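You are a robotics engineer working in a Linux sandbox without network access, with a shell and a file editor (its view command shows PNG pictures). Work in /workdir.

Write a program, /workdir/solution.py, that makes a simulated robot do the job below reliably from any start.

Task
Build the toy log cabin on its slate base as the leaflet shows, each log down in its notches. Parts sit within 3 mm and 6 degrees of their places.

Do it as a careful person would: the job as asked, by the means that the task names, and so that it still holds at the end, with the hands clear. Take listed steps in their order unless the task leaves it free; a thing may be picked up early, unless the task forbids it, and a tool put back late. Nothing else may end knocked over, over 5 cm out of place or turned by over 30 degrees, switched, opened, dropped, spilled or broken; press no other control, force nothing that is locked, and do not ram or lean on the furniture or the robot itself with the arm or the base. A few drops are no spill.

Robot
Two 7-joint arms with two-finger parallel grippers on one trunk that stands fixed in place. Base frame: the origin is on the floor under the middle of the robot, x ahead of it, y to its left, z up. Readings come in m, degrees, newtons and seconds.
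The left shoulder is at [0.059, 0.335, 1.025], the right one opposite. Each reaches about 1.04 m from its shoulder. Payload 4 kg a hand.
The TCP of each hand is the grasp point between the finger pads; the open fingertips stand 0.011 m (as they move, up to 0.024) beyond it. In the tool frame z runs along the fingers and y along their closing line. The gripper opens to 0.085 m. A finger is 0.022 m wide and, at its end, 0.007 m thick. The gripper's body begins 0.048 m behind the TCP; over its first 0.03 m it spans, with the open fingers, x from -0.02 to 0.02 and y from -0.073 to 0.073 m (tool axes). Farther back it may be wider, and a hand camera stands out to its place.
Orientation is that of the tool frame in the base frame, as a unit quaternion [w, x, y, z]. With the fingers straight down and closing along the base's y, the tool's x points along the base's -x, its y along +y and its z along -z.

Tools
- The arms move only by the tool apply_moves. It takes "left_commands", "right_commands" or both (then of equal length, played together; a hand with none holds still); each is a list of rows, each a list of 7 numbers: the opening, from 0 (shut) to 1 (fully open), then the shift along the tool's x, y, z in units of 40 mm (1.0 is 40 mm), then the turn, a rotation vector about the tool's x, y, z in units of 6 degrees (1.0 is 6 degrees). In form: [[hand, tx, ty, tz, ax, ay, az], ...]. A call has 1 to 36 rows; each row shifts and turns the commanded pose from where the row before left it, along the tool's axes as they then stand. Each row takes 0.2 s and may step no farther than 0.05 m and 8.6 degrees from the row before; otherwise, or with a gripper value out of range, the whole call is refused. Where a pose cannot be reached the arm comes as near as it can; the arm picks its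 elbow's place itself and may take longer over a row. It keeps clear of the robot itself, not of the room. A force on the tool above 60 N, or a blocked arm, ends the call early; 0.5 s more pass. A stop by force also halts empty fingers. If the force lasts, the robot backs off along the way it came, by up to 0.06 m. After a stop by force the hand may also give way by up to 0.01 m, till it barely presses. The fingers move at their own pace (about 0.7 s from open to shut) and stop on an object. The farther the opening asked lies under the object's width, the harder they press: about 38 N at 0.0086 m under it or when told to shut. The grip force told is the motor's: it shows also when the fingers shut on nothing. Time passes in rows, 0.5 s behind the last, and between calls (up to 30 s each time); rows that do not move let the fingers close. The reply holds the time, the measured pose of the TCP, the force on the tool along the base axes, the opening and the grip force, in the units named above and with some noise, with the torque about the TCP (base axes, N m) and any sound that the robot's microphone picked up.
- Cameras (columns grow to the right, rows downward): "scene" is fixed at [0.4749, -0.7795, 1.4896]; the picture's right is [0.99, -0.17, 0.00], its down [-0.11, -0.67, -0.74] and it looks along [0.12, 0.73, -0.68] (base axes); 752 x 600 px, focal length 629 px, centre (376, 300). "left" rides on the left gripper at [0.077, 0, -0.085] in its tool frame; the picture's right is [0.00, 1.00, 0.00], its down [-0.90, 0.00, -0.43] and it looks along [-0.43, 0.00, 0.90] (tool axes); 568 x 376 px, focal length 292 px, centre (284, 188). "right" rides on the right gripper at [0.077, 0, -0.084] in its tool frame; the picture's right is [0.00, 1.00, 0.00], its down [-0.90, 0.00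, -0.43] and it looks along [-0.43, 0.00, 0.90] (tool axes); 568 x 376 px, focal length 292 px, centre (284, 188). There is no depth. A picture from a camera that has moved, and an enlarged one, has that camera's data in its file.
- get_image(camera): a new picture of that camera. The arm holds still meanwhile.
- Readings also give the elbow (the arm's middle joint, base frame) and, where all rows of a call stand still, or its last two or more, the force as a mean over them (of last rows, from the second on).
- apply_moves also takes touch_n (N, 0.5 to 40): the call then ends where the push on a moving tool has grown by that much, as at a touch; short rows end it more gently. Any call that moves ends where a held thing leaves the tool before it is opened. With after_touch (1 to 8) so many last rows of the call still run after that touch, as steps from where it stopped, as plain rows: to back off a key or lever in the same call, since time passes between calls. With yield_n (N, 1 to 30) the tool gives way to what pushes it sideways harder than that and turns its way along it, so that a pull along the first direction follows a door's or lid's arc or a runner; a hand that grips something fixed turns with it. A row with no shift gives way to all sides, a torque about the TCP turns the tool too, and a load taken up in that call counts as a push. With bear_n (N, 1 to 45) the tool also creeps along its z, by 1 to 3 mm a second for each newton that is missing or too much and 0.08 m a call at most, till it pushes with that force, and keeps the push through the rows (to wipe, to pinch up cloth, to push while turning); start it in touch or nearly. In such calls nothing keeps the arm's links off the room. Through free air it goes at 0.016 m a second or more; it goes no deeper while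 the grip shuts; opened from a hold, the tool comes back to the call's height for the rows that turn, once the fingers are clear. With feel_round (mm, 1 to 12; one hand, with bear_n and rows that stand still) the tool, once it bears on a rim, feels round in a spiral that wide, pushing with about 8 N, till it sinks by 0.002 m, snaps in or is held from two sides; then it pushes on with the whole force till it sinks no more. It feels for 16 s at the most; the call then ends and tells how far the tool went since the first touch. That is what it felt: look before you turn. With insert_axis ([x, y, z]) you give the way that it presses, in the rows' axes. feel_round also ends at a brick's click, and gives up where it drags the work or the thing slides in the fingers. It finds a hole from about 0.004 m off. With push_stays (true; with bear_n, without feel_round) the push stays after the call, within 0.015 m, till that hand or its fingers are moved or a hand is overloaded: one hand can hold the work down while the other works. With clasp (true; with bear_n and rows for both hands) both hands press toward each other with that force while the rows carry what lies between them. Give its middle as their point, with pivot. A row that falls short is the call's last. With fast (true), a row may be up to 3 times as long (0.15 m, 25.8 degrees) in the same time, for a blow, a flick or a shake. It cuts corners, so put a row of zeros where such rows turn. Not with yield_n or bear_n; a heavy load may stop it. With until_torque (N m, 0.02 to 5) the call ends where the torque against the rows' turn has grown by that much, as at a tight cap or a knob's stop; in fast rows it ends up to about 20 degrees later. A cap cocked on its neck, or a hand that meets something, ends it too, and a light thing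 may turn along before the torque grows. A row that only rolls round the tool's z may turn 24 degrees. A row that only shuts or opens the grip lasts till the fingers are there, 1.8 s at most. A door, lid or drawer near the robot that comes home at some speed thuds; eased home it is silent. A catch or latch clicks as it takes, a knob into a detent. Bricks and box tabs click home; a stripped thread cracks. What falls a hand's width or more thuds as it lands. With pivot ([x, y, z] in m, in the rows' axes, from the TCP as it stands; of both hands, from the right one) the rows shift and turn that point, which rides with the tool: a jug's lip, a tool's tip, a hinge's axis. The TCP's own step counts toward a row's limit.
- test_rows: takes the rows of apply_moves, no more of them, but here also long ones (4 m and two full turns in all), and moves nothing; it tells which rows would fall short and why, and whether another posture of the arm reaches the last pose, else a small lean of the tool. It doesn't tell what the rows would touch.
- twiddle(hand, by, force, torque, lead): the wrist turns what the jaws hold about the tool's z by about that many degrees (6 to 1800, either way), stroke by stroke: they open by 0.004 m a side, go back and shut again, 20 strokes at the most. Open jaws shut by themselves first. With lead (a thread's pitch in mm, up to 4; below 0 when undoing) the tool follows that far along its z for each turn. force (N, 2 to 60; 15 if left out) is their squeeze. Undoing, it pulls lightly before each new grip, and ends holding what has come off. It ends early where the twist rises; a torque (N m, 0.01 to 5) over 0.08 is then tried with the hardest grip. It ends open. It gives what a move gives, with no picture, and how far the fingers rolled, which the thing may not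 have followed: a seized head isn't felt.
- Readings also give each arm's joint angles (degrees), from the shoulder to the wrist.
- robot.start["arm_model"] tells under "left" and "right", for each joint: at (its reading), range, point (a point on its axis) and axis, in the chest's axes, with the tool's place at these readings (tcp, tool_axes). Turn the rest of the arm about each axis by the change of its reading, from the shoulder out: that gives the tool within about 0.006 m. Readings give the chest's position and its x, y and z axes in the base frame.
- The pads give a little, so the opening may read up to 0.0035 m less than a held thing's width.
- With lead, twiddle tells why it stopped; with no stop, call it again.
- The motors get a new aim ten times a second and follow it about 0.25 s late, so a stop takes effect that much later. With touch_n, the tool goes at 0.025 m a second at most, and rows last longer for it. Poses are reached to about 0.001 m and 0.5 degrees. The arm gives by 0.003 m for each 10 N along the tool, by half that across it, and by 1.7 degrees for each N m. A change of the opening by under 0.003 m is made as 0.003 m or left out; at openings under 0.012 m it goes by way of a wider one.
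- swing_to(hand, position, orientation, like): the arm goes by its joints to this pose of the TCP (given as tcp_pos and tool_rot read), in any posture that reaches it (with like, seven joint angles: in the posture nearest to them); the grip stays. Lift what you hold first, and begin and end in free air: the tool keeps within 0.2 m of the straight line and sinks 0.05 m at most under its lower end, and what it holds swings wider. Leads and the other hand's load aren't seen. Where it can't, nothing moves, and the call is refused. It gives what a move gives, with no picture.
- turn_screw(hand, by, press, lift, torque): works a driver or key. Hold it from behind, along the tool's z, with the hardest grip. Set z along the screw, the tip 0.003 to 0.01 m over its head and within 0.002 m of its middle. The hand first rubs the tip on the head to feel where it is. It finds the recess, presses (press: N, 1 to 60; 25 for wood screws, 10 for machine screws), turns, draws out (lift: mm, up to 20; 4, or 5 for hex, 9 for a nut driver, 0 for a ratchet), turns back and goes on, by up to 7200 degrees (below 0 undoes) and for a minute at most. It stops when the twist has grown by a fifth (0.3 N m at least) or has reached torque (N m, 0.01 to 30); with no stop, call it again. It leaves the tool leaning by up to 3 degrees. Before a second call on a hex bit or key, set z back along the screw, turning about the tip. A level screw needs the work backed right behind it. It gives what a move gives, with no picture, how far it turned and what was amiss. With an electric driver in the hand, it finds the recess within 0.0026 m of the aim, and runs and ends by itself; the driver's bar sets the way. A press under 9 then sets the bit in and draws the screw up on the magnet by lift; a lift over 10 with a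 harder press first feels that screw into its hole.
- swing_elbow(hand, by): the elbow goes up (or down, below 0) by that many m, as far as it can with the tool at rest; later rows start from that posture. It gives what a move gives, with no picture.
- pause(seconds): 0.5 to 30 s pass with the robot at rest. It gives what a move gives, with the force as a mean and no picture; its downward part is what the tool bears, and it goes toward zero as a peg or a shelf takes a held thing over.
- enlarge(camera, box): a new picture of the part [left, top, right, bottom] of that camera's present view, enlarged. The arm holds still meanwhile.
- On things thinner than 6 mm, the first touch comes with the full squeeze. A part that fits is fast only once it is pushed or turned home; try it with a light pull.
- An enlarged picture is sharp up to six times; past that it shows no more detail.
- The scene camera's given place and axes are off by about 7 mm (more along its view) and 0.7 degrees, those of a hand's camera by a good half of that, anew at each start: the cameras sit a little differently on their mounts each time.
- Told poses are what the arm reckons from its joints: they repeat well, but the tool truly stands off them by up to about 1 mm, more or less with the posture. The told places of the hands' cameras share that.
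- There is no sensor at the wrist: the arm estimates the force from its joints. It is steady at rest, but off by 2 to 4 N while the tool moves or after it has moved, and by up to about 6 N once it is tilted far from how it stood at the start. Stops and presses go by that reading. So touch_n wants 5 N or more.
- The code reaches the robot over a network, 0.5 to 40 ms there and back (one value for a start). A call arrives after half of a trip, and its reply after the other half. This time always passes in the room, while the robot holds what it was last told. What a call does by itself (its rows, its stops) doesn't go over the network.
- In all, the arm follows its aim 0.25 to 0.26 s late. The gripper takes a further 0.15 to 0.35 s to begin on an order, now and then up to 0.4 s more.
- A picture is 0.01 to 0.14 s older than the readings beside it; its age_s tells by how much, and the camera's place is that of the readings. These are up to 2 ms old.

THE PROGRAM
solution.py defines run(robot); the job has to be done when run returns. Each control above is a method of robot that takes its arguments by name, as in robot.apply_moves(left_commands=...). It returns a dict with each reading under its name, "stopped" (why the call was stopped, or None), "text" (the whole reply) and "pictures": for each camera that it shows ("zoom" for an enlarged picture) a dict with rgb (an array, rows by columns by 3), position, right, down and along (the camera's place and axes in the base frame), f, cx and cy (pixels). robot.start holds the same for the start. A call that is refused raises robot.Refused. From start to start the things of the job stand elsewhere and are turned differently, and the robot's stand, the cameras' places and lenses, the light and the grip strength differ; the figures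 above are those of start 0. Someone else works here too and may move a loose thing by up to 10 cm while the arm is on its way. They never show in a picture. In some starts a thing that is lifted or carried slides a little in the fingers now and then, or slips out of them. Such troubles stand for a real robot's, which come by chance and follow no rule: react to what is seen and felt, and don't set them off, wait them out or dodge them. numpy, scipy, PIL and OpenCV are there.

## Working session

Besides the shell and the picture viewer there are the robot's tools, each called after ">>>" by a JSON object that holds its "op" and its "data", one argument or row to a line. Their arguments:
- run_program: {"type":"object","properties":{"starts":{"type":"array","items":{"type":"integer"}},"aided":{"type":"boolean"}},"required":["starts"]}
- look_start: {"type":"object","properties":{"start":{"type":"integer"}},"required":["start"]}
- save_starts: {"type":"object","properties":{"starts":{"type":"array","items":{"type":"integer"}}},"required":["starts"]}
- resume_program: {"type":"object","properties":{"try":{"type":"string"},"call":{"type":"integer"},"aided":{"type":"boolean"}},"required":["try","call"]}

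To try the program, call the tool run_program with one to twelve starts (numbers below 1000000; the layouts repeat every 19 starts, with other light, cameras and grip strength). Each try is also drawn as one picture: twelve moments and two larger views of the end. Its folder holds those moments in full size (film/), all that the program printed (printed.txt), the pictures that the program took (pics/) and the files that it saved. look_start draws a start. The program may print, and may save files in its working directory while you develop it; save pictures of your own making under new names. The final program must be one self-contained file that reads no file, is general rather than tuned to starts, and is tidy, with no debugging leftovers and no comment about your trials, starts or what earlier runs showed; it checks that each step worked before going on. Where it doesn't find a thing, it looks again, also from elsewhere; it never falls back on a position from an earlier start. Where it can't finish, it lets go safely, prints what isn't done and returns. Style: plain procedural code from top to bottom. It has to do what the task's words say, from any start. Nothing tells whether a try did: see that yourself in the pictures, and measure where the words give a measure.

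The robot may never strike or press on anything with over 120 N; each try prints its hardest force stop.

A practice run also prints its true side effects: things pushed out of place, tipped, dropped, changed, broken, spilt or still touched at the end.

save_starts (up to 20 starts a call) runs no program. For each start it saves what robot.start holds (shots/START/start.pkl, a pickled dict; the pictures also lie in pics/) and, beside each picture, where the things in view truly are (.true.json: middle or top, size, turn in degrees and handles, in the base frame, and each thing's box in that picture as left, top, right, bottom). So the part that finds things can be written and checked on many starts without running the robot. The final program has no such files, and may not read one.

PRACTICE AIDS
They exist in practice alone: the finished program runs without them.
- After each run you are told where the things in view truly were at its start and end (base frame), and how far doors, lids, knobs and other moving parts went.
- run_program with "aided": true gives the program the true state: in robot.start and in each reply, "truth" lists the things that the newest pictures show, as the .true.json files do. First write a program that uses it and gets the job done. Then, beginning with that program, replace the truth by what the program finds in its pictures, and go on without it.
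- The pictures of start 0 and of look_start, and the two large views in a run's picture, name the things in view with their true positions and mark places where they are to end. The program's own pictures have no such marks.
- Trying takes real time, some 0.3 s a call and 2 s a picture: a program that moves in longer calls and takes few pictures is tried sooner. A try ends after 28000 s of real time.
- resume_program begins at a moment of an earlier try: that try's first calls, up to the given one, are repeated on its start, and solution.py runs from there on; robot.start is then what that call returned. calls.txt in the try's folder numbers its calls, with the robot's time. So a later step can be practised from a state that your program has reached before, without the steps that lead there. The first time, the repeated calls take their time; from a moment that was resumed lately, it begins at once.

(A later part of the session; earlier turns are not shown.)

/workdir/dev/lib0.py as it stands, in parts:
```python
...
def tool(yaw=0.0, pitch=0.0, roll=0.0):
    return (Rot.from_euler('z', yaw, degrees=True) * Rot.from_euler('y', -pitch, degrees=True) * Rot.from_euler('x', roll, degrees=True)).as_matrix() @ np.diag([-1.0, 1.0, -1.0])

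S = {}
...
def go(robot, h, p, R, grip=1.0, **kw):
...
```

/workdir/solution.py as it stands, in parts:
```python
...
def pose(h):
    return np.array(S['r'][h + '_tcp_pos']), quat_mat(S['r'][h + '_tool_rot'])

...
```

View /workdir/dev/m.png

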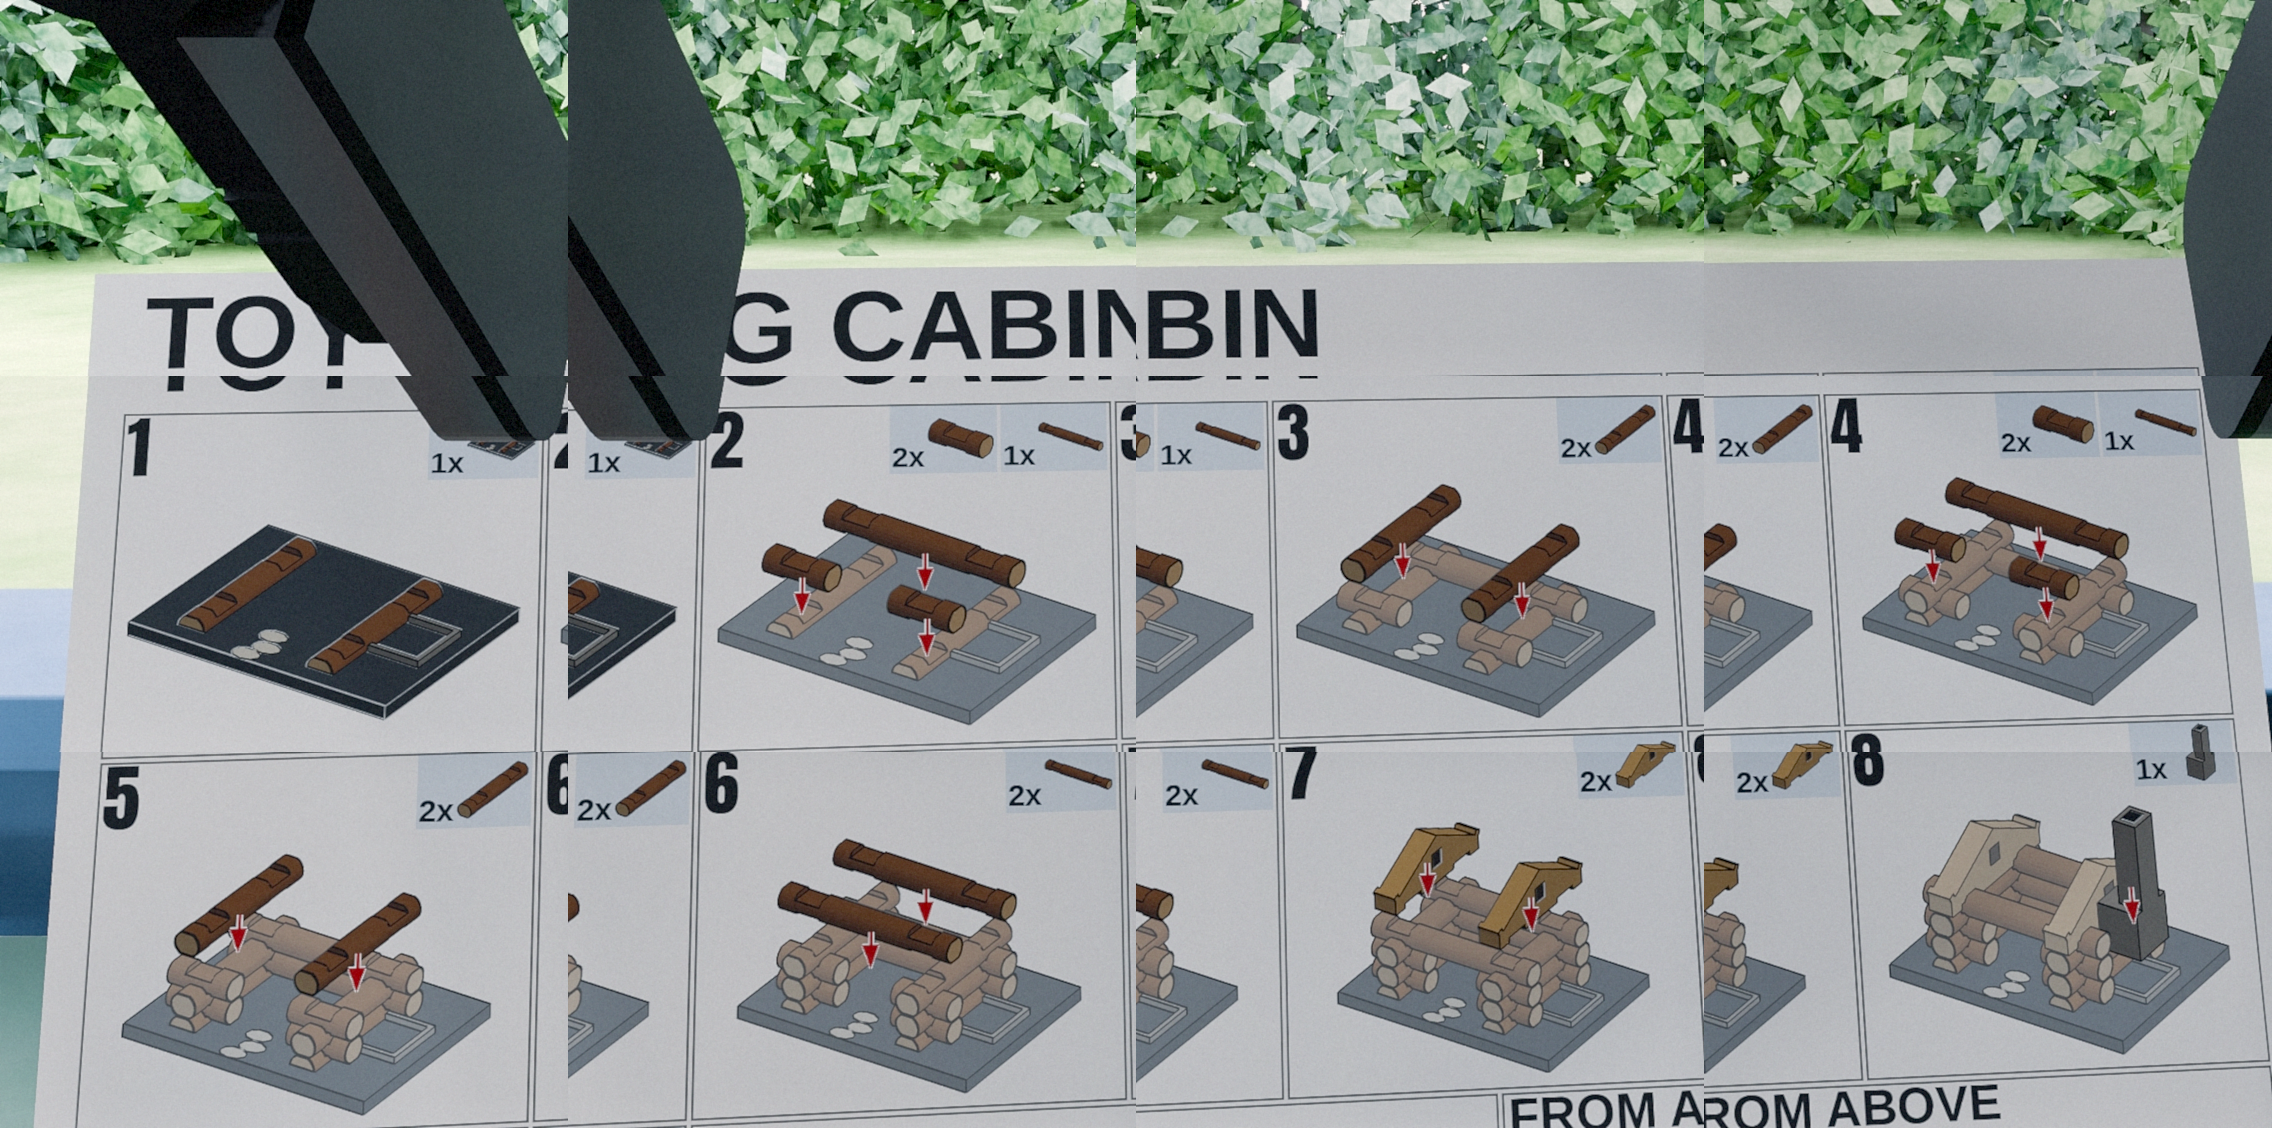

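View /workdir/dev/m2.png

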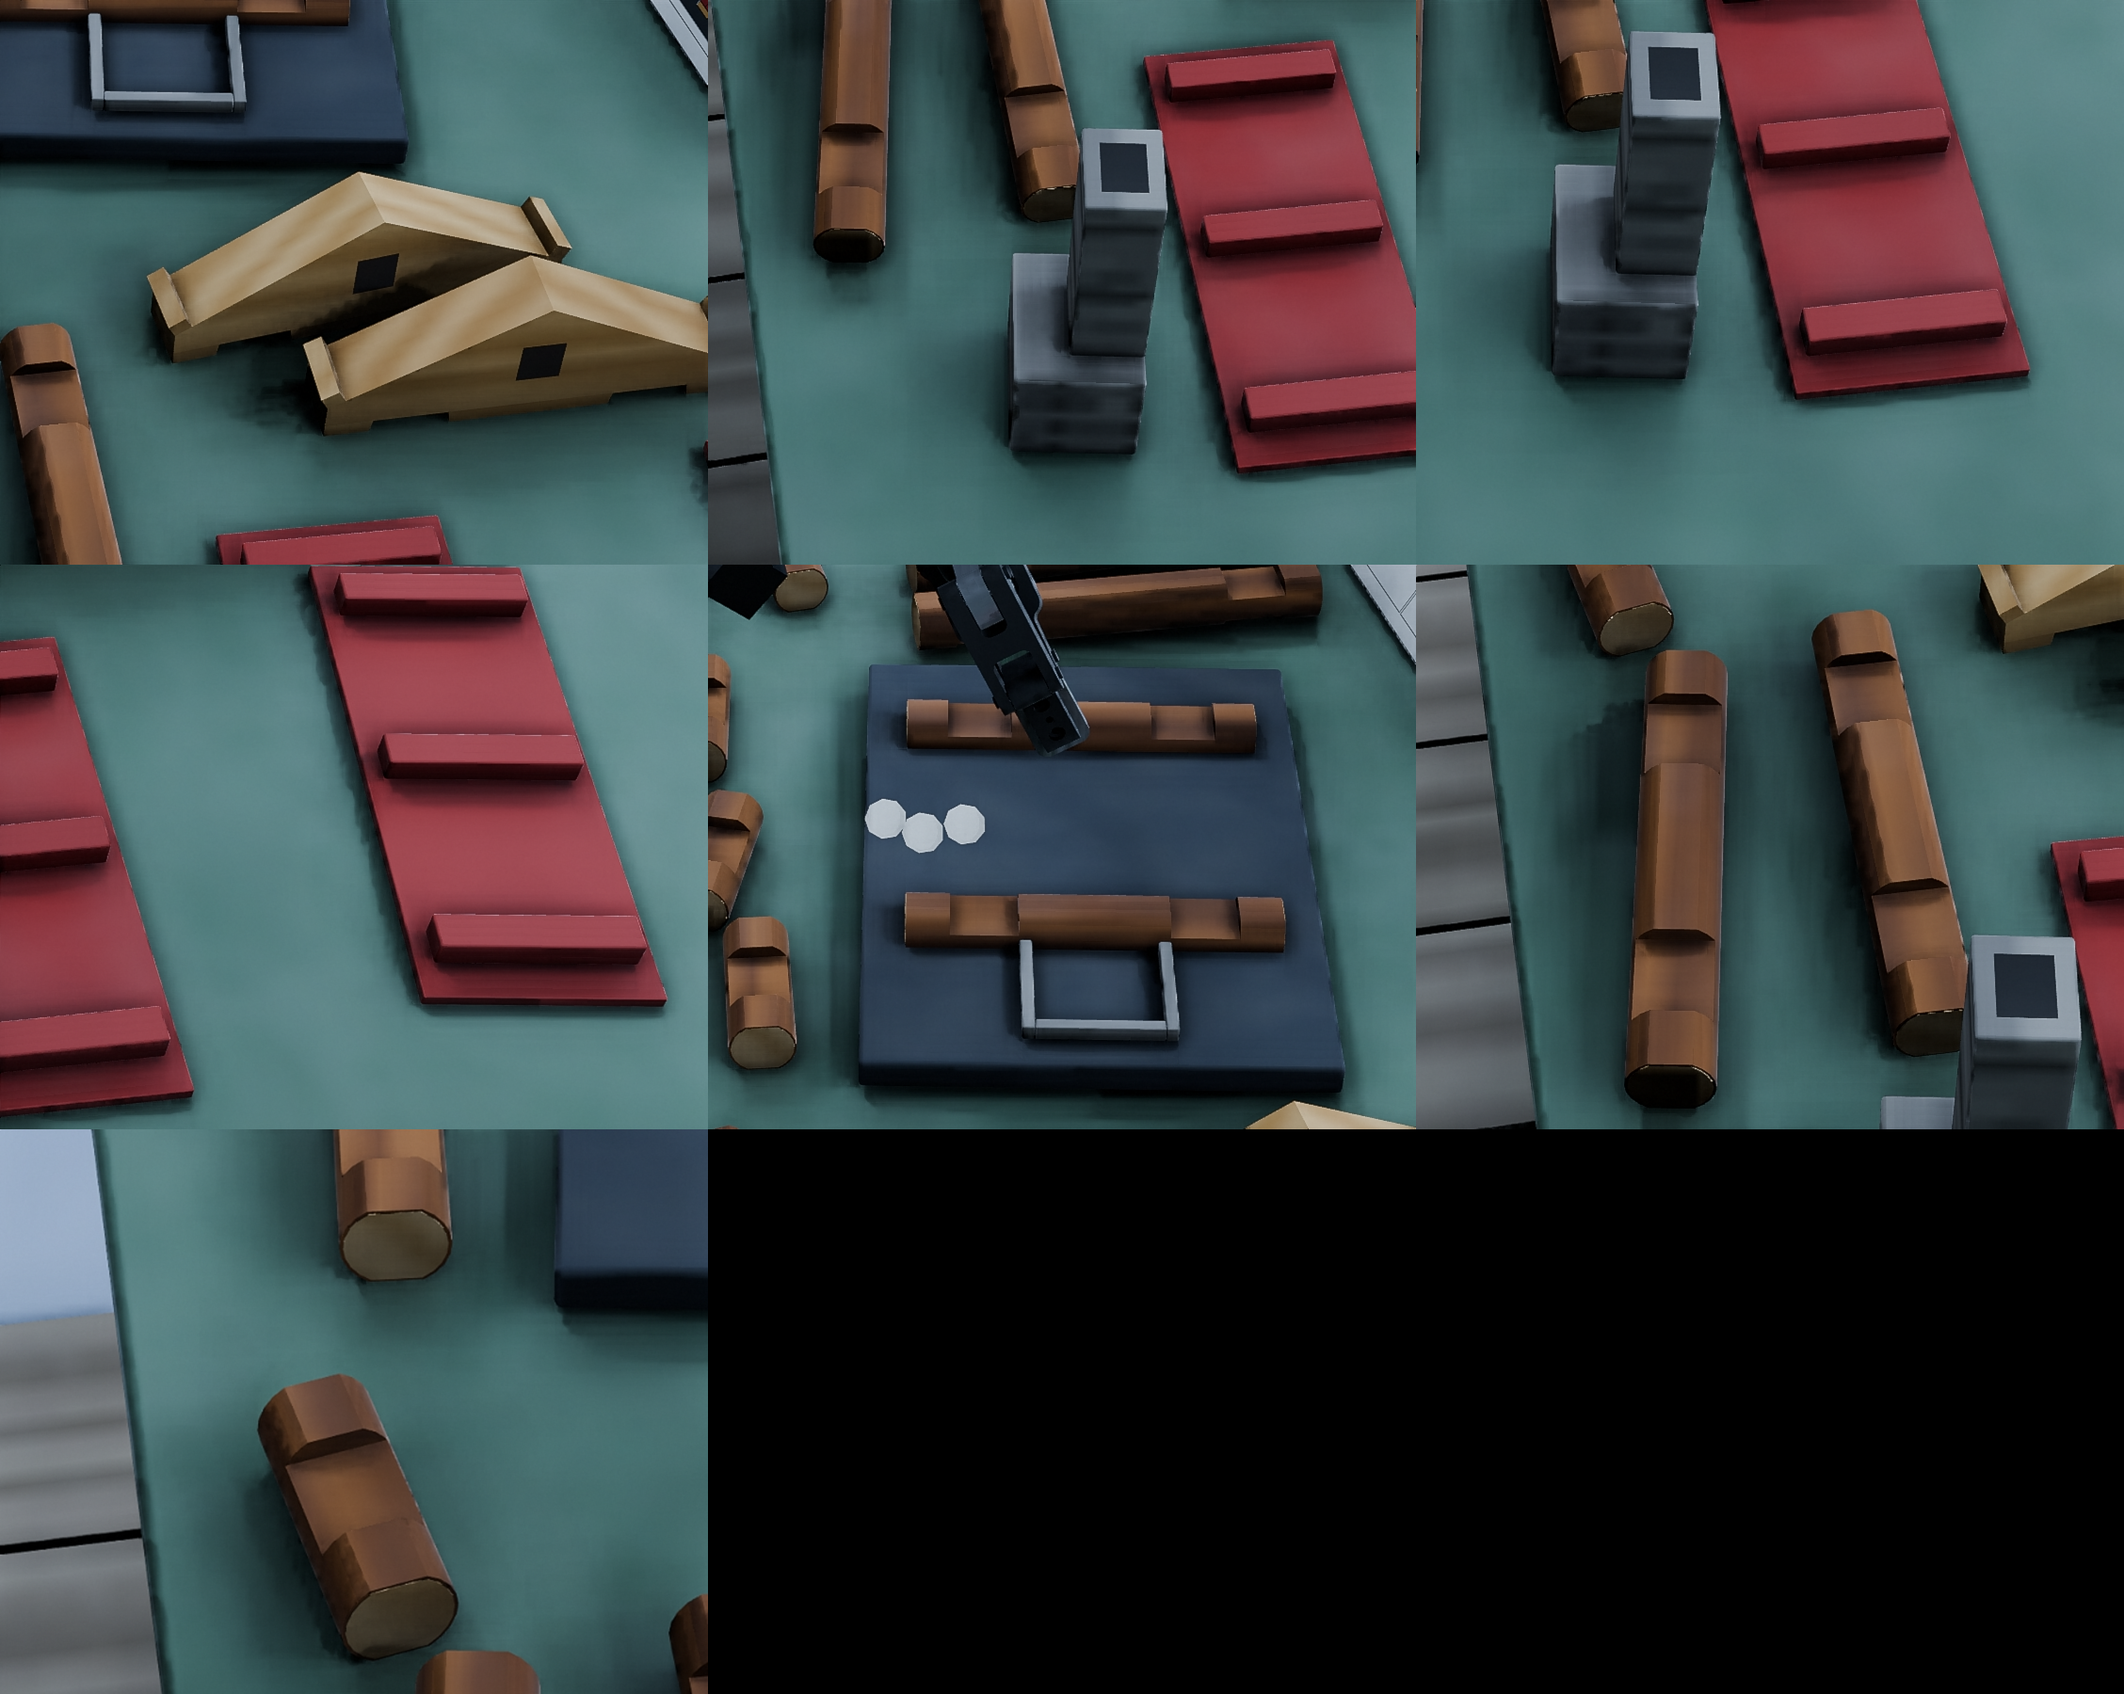

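View /workdir/dev/m3.png

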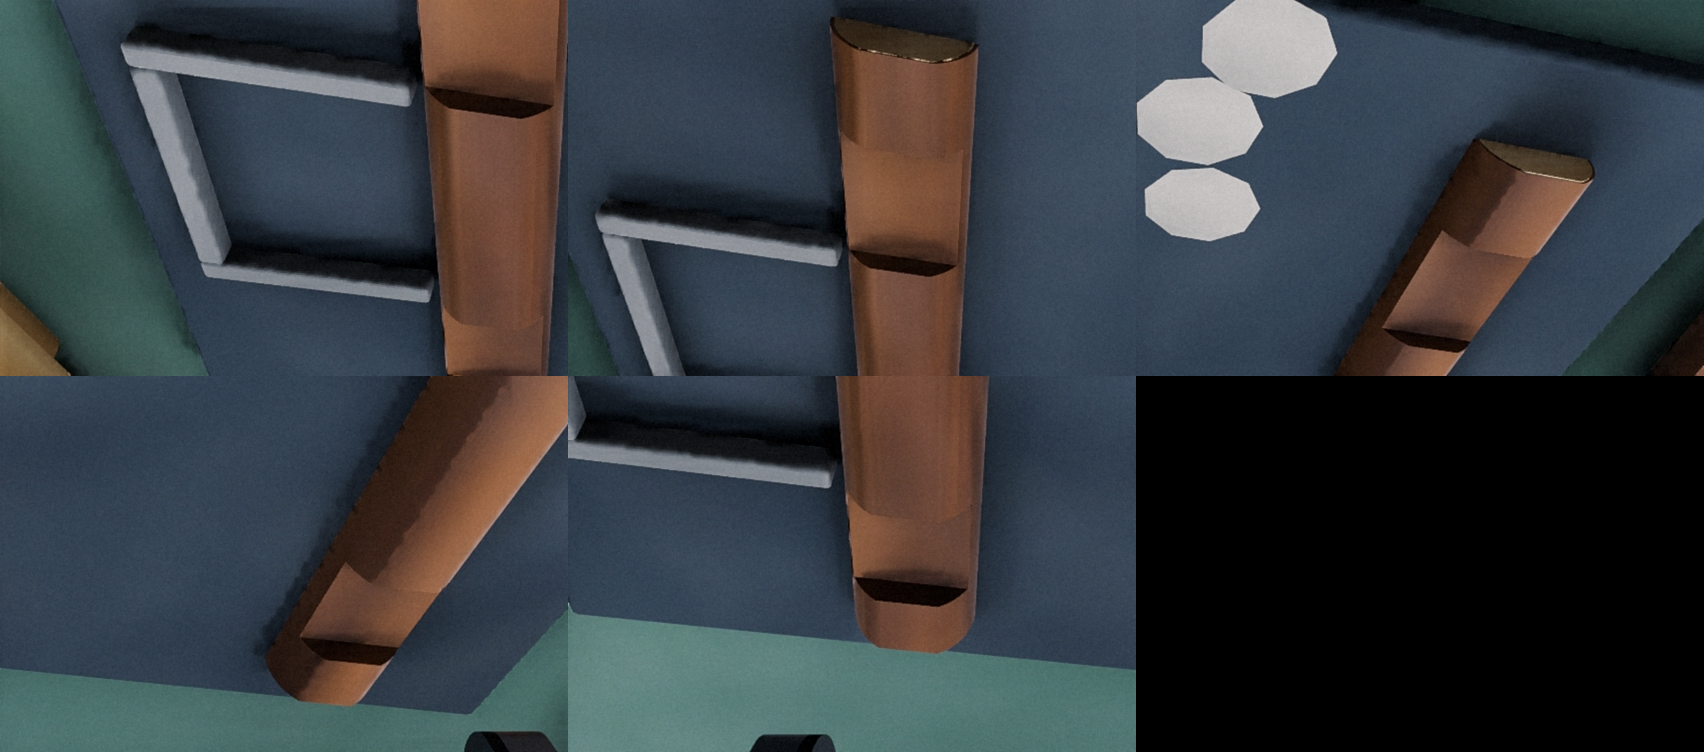

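```bash
cd /workdir; python3 - <<'E'
import json,pickle,numpy as np
from scipy.spatial.transform import Rotation as Rot
print({t['foot_top_z'][0] for s in range(19) for t in json.load(open(f'shots/{s}/pics/000_scene.true.json'))['things']})
for h in ['left','right']:
  A=[]
  for s in range(19):
    d=pickle.load(open(f'shots/{s}/start.pkl','rb'))
    q=d[h+'_tool_rot'];R=Rot.from_quat([*q[1:],q[0]]).as_matrix();p=d['pictures'][h]
    m=d['arm_model'][h]
    A.append([*(R.T@(p['position']-d[h+'_tcp_pos'])),*(R.T@p['along']),*(R.T@p['right']),*m['point'][1],np.linalg.norm(np.subtract(m['point'][5],m['tcp']))])
  A=np.array(A);print(A.mean(0).round(4),A.std(0).round(4))
E
cat dev/lib0.py > solution.py; cat >> solution.py <<'E'

def proj(pic, P):
    d = np.array(P) - pic['position']
    z = d @ pic['along']
    return pic['cx'] + pic['f'] * (d @ pic['right']) / z, pic['cy'] + pic['f'] * (d @ pic['down']) / z, z

def zoom(robot, cam, pic, P, half):
    u, v, z = proj(pic, P)
    H, W = pic['rgb'].shape[:2]
    w = half * pic['f'] / z; h = w * H / W
    box = [int(max(0, u - w)), int(max(0, v - h)), int(min(W, u + w)), int(min(H, v + h))]
    try:
        r = robot.enlarge(camera=cam, box=box)
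    except robot.Refused as e:
        print('refused', e)

def ori(az, tilt, spin):
    # lean toward azimuth az by tilt; camera side at azimuth spin
    lean = Rot.from_rotvec(np.radians(tilt) * np.array([np.sin(np.radians(az)), -np.cos(np.radians(az)), 0])).as_matrix()
    return lean @ tool(180 + spin)

def view(robot, h, target, dist, R, zooms=()):
    al = R @ np.array([-0.43, 0, 0.903]); 
    p = np.array(target) - al * dist - R @ np.array([0.077, 0, -0.085])
    go(robot, h, p, R)
    pic = robot.get_image(camera=h)['pictures'][h]
    for P, half in zooms: zoom(robot, h, pic, P, half)

def run(robot):
    S['r'] = robot.start
    r = go(robot, 'right', [0.45, -0.4, 1.1], tool(90))
    r = go(robot, 'left', [0.72, 0.05, 1.04], tool(0, 45))
    for u in (220, 300, 380):
        robot.enlarge(camera='left', box=[u - 48, 90 - 32, u + 48, 90 + 32])
    r = go(robot, 'left', [0.6, 0.1, 1.0], tool(90))
    B = (0.71, 0.047, 0.756)
    view(robot, 'left', B, 0.30, ori(0, 25, 0))
    view(robot, 'left', B, 0.20, ori(0, 25, 0), [(B, 0.11)])
    view(robot, 'left', B, 0.22, ori(-30, 25, -80))
    view(robot, 'left', B, 0.22, ori(-10, 45, -20))
    view(robot, 'left', B, 0.22, ori(-30, 25, 60))
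    view(robot, 'left', (0.77, 0.3, 0.752), 0.22, ori(0, 25, 0))
    view(robot, 'left', (0.56, 0.25, 0.752), 0.22, ori(0, 25, 0), [((0.558, 0.169, 0.752), 0.04)])
    view(robot, 'left', (0.56, 0.25, 0.752), 0.22, ori(0, 10, 90), [((0.558, 0.169, 0.752), 0.04), ((0.552, 0.309, 0.752), 0.09)])
    go(robot, 'left', [0.5, 0.4, 1.1], tool(180))
    go(robot, 'right', [0.5, -0.3, 1.05], tool(180))
    view(robot, 'right', B, 0.28, ori(20, 25, 20))
    view(robot, 'right', (0.76, -0.18, 0.77), 0.22, ori(0, 25, 0), [((0.76, -0.18, 0.77), 0.13)])
    view(robot, 'right', (0.82, -0.37, 0.745), 0.25, ori(0, 30, 0), [((0.82, -0.37, 0.745), 0.11)])
    view(robot, 'right', (0.62, -0.39, 0.745), 0.33, ori(0, 25, 0), [((0.601, -0.396, 0.8), 0.05)])
    view(robot, 'right', (0.79, -0.21, 0.77), 0.26, ori(60, 45, -100), [((0.789, -0.211, 0.768), 0.10)])
    view(robot, 'right', (0.79, -0.21, 0.77), 0.26, ori(70, 50, 90), [((0.789, -0.211, 0.768), 0.10)])
    view(robot, 'right', (0.82, -0.37, 0.745), 0.30, ori(0, 45, 60), [((0.82, -0.37, 0.745), 0.11)])
E
```

```text
{0.74}
[ 7.680e-02  2.000e-04 -8.310e-02 -4.304e-01 -1.000e-04  9.027e-01
  3.000e-04  1.000e+00  2.000e-04  5.890e-02  3.352e-01  0.000e+00
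  3.095e-01] [0.0005 0.0003 0.0005 0.0008 0.0007 0.0004 0.001  0.     0.0007 0.001
 0.0003 0.     0.    ]
[ 7.690e-02  2.000e-04 -8.470e-02 -4.303e-01 -2.000e-04  9.027e-01
 -0.000e+00  1.000e+00  2.000e-04  5.900e-02 -3.352e-01  0.000e+00
  3.095e-01] [0.0003 0.0003 0.0002 0.001  0.0009 0.0005 0.001  0.     0.0009 0.0009
 0.0002 0.     0.    ]
```

```bash
cd /workdir; python3 - <<'E'
s=open('solution.py').read()
i=s.index("    view(robot, 'right', (0.79, -0.21, 0.77), 0.26, ori(60, 45, -100)")
s=s[:i]+'''    view(robot, 'right', (0.79, -0.21, 0.77), 0.26, ori(30, 35, -90), [((0.789, -0.211, 0.768), 0.10)])
    view(robot, 'right', (0.79, -0.21, 0.77), 0.24, ori(60, 40, -90), [((0.789, -0.211, 0.768), 0.10)])
    view(robot, 'right', (0.82, -0.37, 0.745), 0.33, ori(0, 35, -90), [((0.82, -0.37, 0.745), 0.11)])
    view(robot, 'right', (0.601, -0.396, 0.81), 0.28, ori(90, 20, -90), [((0.601, -0.396, 0.81), 0.10)])
'''
s=s.replace("    for P, half in zooms:","    p0, R0 = pose(h); print('cam in tool', np.round(R0.T @ (pic['position'] - p0), 4), np.round(R0.T @ pic['along'], 4))\n    for P, half in zooms:")
open('solution.py','w').write(s)
E
```

```text
(no output)
```

>>> {"op": "run_program", "data": {
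  "starts": [0],
  "aided": true
}}

```text
start 0: the program ran to its end; ended at 38 s after 51 calls; force stops 0; side effects: none; picture: runs/005_start0/film.png
truly, at the start (base frame, m): slate base middle [0.71, 0.047, 0.754], turned -100.0 degrees; long log middle [0.753, 0.459, 0.752], turned 21.0 degrees; stub log middle [0.558, 0.169, 0.752], turned -99.0 degrees; stub log middle [0.553, 0.07, 0.752], turned -111.0 degrees; short log middle [0.552, 0.309, 0.752], turned -94.0 degrees; short log middle [0.611, 0.337, 0.752], turned -85.0 degrees; long log middle [0.745, 0.377, 0.752], turned -1.0 degrees; stub log middle [0.56, -0.013, 0.752], turned -95.0 degrees; stub log middle [0.537, -0.129, 0.752], turned -80.0 degrees; short log middle [0.543, -0.257, 0.752], turned -100.0 degrees; short log middle [0.612, -0.251, 0.752], turned -91.0 degrees; long log middle [0.77, 0.277, 0.752], turned 4.0 degrees; long log middle [0.765, 0.224, 0.752], turned -1.0 degrees; gable middle [0.741, -0.161, 0.768], turned 5.0 degrees; gable middle [0.789, -0.211, 0.768], turned -1.0 degrees; chimney middle [0.601, -0.396, 0.811], turned -11.0 degrees
truly, at the end (base frame, m): slate base middle [0.71, 0.047, 0.754], turned -100.0 degrees; long log middle [0.753, 0.459, 0.752], turned 21.0 degrees; stub log middle [0.558, 0.169, 0.752], turned -99.0 degrees; stub log middle [0.553, 0.07, 0.752], turned -111.0 degrees; short log middle [0.552, 0.309, 0.752], turned -94.0 degrees; short log middle [0.611, 0.337, 0.752], turned -85.0 degrees; long log middle [0.745, 0.377, 0.752], turned -1.0 degrees; stub log middle [0.56, -0.013, 0.752], turned -95.0 degrees; stub log middle [0.537, -0.129, 0.752], turned -80.0 degrees; short log middle [0.543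, -0.257, 0.752], turned -100.0 degrees; short log middle [0.612, -0.251, 0.752], turned -91.0 degrees; long log middle [0.77, 0.277, 0.752], turned 4.0 degrees; long log middle [0.765, 0.224, 0.752], turned -1.0 degrees; gable middle [0.741, -0.161, 0.768], turned 5.0 degrees; gable middle [0.789, -0.211, 0.768], turned -1.0 degrees; chimney middle [0.601, -0.396, 0.811], turned -11.0 degrees
1]
left err [-0.3  0.4 -0.4] [-0.08 -0.08  0.16] None [50.6, 43.7, 26.8, 109.2, -3.9, -11.1, -13.2] []
cam in tool [ 0.0762  0.0003 -0.083 ] [-4.310e-01 -8.000e-04  9.024e-01]
left err [ 1.  -0.4  0.6] [ 0.1   0.24 -0.33] None [32.2, 44.0, 21.8, 85.4, -37.5, 32.7, -51.3] []
cam in tool [ 0.0769 -0.0006 -0.0829] [-4.288e-01 -8.000e-04  9.034e-01]
left err [-0.6 -0.1 -1.2] [-0.32 -0.04  0.4 ] None [8.7, 44.2, 10.3, 82.2, -13.0, 29.5, 7.5] []
cam in tool [ 0.0766  0.0004 -0.0831] [-4.288e-01 -7.000e-04  9.034e-01]
left err [ 1.1 -1.4 -0. ] [-0.06 -0.04 -0.25] None [25.7, 25.1, 16.3, 122.7, -11.7, 8.8, -1.4] []
cam in tool [ 0.0767  0.0003 -0.0828] [-4.304e-01 -7.000e-04  9.027e-01]
left err [0.  0.4 0.2] [ 0.02 -0.06 -0.25] None [38.8, 35.4, 46.0, 106.4, -37.6, 42.8, -64.0] []
cam in tool [ 0.0765  0.0003 -0.0829] [-4.296e-01  4.000e-04  9.030e-01]
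left err [-0.6 -0.3  0.8] [ 0.23 -0.    0.23] None [13.7, 19.3, 33.9, 75.5, -10.5, 88.2, 19.2] []
right err [-52.6  -8.7  32.2] [  0.28   0.14 118.92] None [-37.7, 59.8, -120.3, 86.9, 57.5, 117.5, 175.4] []
right err [-232.4 -342.   153.6] [-29.81 -11.23 135.71] None [-37.3, 59.9, -120.1, 87.1, 57.6, 117.2, 175.5] []
cam in tool [ 0.0767 -0.0006 -0.0847] [-0.4312  0.0011  0.9022]
right err [-279.9 -124.4  197.9] [-24.97 -14.9  115.82] None [-37.3, 60.0, -120.3, 87.8, 57.9, 116.8, 175.6] []
cam in tool [ 0.077  -0.0006 -0.0849] [-4.316e-01  8.000e-04  9.021e-01]
right err [-327.7   65.6  195. ] [-29.94 -18.07 114.42] None [-36.9, 60.6, -120.8, 87.9, 58.4, 117.4, 175.5] []
cam in tool [ 0.0767 -0.0005 -0.0848] [-0.4315  0.0012  0.9022]
right err [-140.4   85.8  110.4] [-24.32 -14.57 115.44] None [-37.1, 60.6, -120.9, 88.5, 58.7, 117.0, 175.3] []
cam in tool [ 0.0766 -0.0005 -0.0851] [-0.4312  0.0022  0.9023]
right err [-263.   -17.   186.5] [-23.58  23.53  25.18] None [-36.4, 62.4, -122.0, 89.4, 60.9, 117.4, 175.5] []
cam in tool [ 0.0771 -0.0006 -0.0846] [-4.325e-01  6.000e-04  9.017e-01]
right err [-287.6    2.7  206.5] [-9.15 37.42 24.6 ] None [-35.7, 64.0, -122.6, 89.7, 62.8, 117.6, 175.3] []
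cam in tool [ 0.0767 -0.0007 -0.0846] [-4.32e-01  8.00e-04  9.02e-01]
right err [-232.9  131.5  140.2] [-30.88   6.39  25.5 ] None [-36.2, 64.4, -122.9, 90.7, 63.6, 116.9, 175.5] []
cam in tool [ 0.0769 -0.0002 -0.085 ] [-4.318e-01 -6.000e-04  9.019e-01]
right err [-135.7  189.7  106. ] [ 8.08 18.01 25.  ] None [-35.9, 65.1, -123.6, 90.8, 64.2, 117.7, 175.3] []
cam in tool [ 0.0766 -0.0005 -0.0848] [-0.4312  0.0017  0.9022]
```

```bash
cd /workdir; head -14 runs/005_start0/printed.txt; ls runs/005_start0/pics/*.png | xargs -n1 basename | tr '\n' ' '; python3 - <<'E'
from PIL import Image
import glob
fs=sorted(glob.glob('runs/005_start0/pics/*.png'))[3:]
M=Image.new('RGB',(568*3,376*3))
for k,f in enumerate(fs[:9]):
    i=Image.open(f)
    if k<3: i=i.rotate(180).point(lambda v:255*(v/255)**0.7)
    M.paste(i,((k%3 if k>2 else 2-k)*568,k//3*376))
M.save('dev/m.png')
E
```

```text
right err [ -2.6  89.4 -17.9] [ 0.25 -0.25 29.33] None [-38.0, 59.9, -120.5, 87.0, 57.6, 117.4, 175.1] []
left err [ 0.  -0.1 -1.4] [ 0.   -0.03  0.  ] None [21.0, 35.0, -19.5, 78.3, 57.1, 41.3, 110.9] []
left err [0.1 0.5 0.9] [0.08 0.08 0.16] None [15.3, 41.8, -17.4, 55.2, 11.5, 84.3, 60.4] []
left err [-0.6  0.4 -0.2] [ 0.19  0.07 -0.31] None [36.1, 40.4, 11.4, 72.1, 6.3, 46.2, -32.6] []
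cam in tool [ 0.0768  0.0008 -0.0826] [-4.318e-01 -9.000e-04  9.020e-01]
left err [0.3 0.  1.3] [ 0.04 -0.04  0.36] None [36.5, 47.3, 11.8, 78.8, 6.6, 32.9, -34.6] []
cam in tool [ 0.0761  0.0003 -0.0824] [-0.4314 -0.0022  0.9021]
left err [-0.3  0.5 -0.9] [-0.14  0.07 -0.17] None [9.7, 45.7, -23.0, 83.0, 25.9, 30.7, 37.5] []
cam in tool [ 0.0765  0.0002 -0.0831] [-4.305e-01  5.000e-04  9.026e-01]
left err [-0.3  0.4 -0.4] [-0.08 -0.08  0.16] None [50.6, 43.7, 26.8, 109.2, -3.9, -11.1, -13.2] []
cam in tool [ 0.0762  0.0003 -0.083 ] [-4.310e-01 -8.000e-04  9.024e-01]
left err [ 1.  -0.4  0.6] [ 0.1   0.24 -0.33] None [32.2, 44.0, 21.8, 85.4, -37.5, 32.7, -51.3] []
cam in tool [ 0.0769 -0.0006 -0.0829] [-4.288e-01 -8.000e-04  9.034e-01]
left err [-0.6 -0.1 -1.2] [-0.32 -0.04  0.4 ] None [8.7, 44.2, 10.3, 82.2, -13.0, 29.5, 7.5] []
000_left.png 000_right.png 000_scene.png 004_zoom.png 005_zoom.png 006_zoom.png 010_left.png 012_left.png 013_zoom.png 015_left.png 018_left.png 020_left.png 023_left.png 025_left.png 026_zoom.png 028_left.png 029_zoom.png 030_zoom.png 035_right.png 037_right.png 038_zoom.png 040_right.png 041_zoom.png 043_right.png 044_zoom.png 046_right.png 047_zoom.png 050_right.png 051_zoom.png 053_right.png 054_zoom.png 056_right.png 057_zoom.png 
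```

View /workdir/dev/m.png

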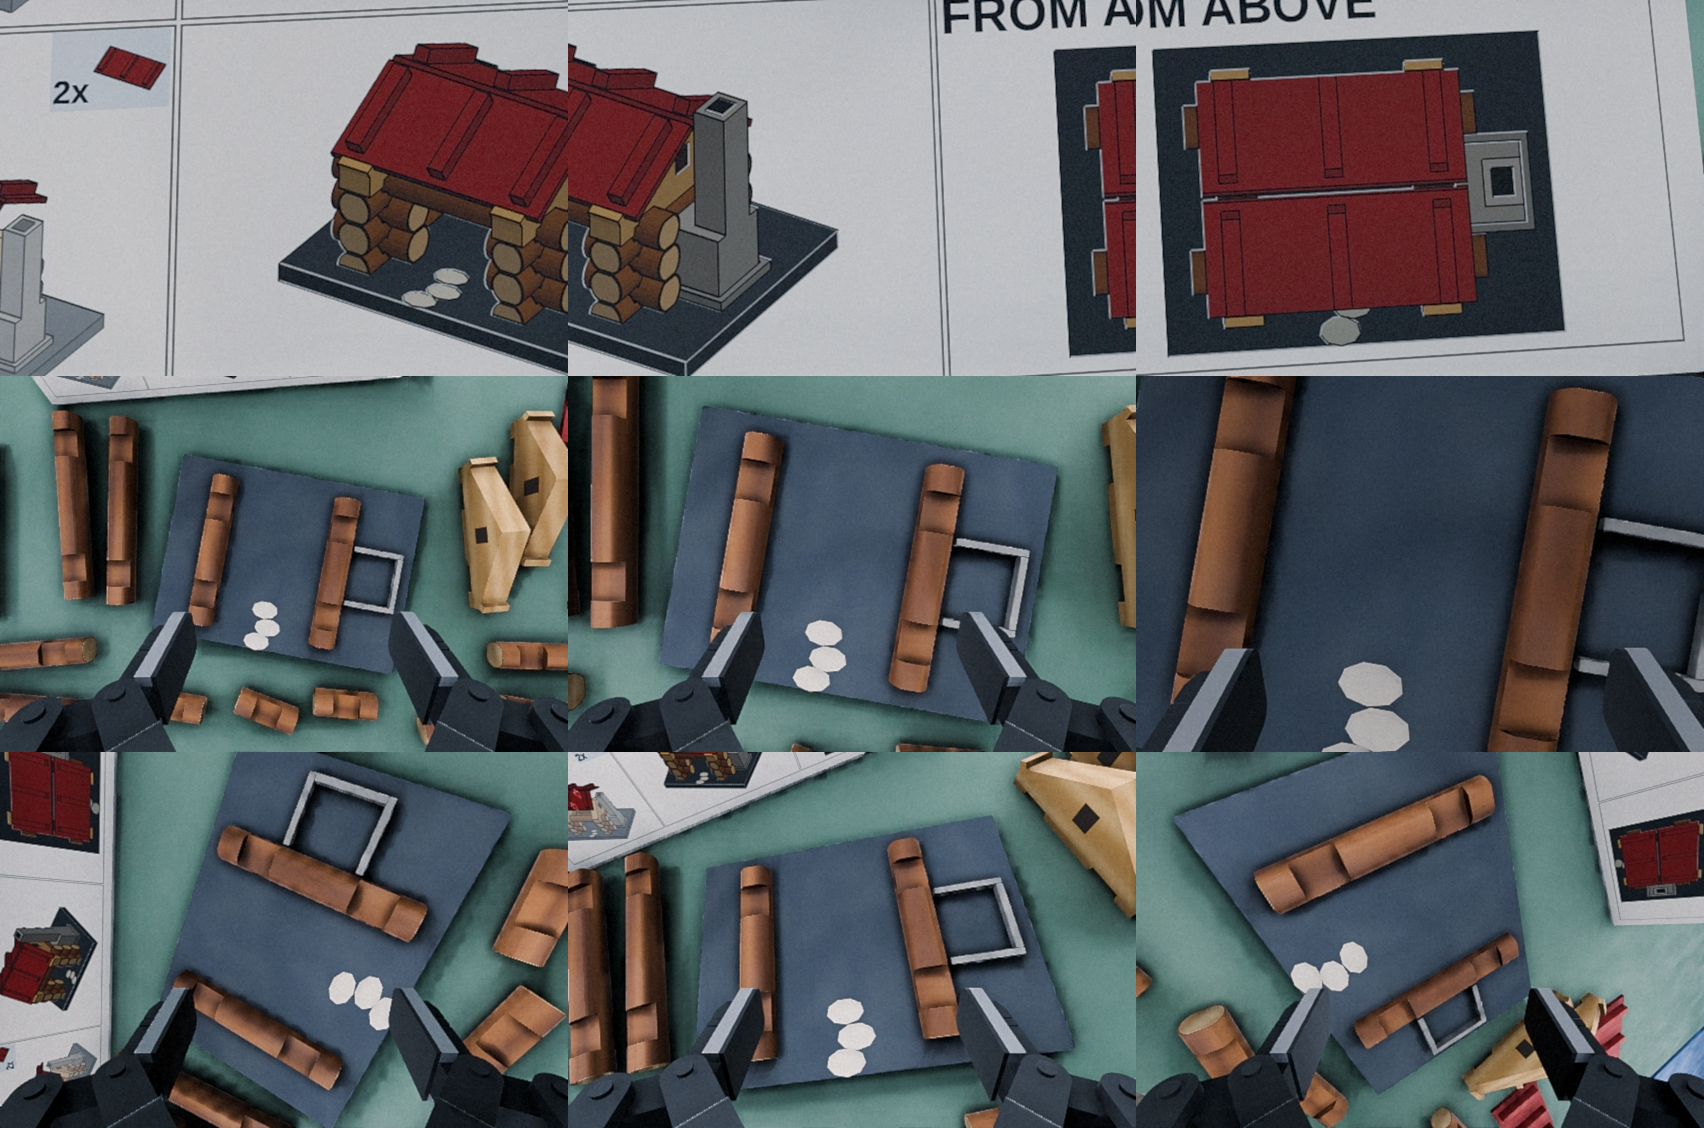

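```bash
cd /workdir; python3 - <<'E'
from PIL import Image
M=Image.new('RGB',(568*3,376*2))
for k,f in enumerate(['023_left','025_left','026_zoom','028_left','029_zoom','030_zoom']):
    M.paste(Image.open(f'runs/005_start0/pics/{f}.png').point(lambda v:255*(v/255)**0.7),(k%3*568,k//3*376))
M.save('dev/m.png')
Image.open('runs/004_start0/pics/031_zoom.png').crop((330,170,530,350)).resize((800,720),Image.BICUBIC).point(lambda v:255*(v/255)**0.6).crop((0,0,800,720))
a=Image.open('runs/004_start0/pics/031_zoom.png').point(lambda v:255*(v/255)**0.6)
M=Image.new('RGB',(1500,750));M.paste(a.crop((345,45,495,195)).resize((750,750),Image.BICUBIC),(0,0));M.paste(a.crop((350,440,500,590)).resize((750,750),Image.BICUBIC),(750,0));M.save('dev/m2.png')
E
```

```text
(no output)
```

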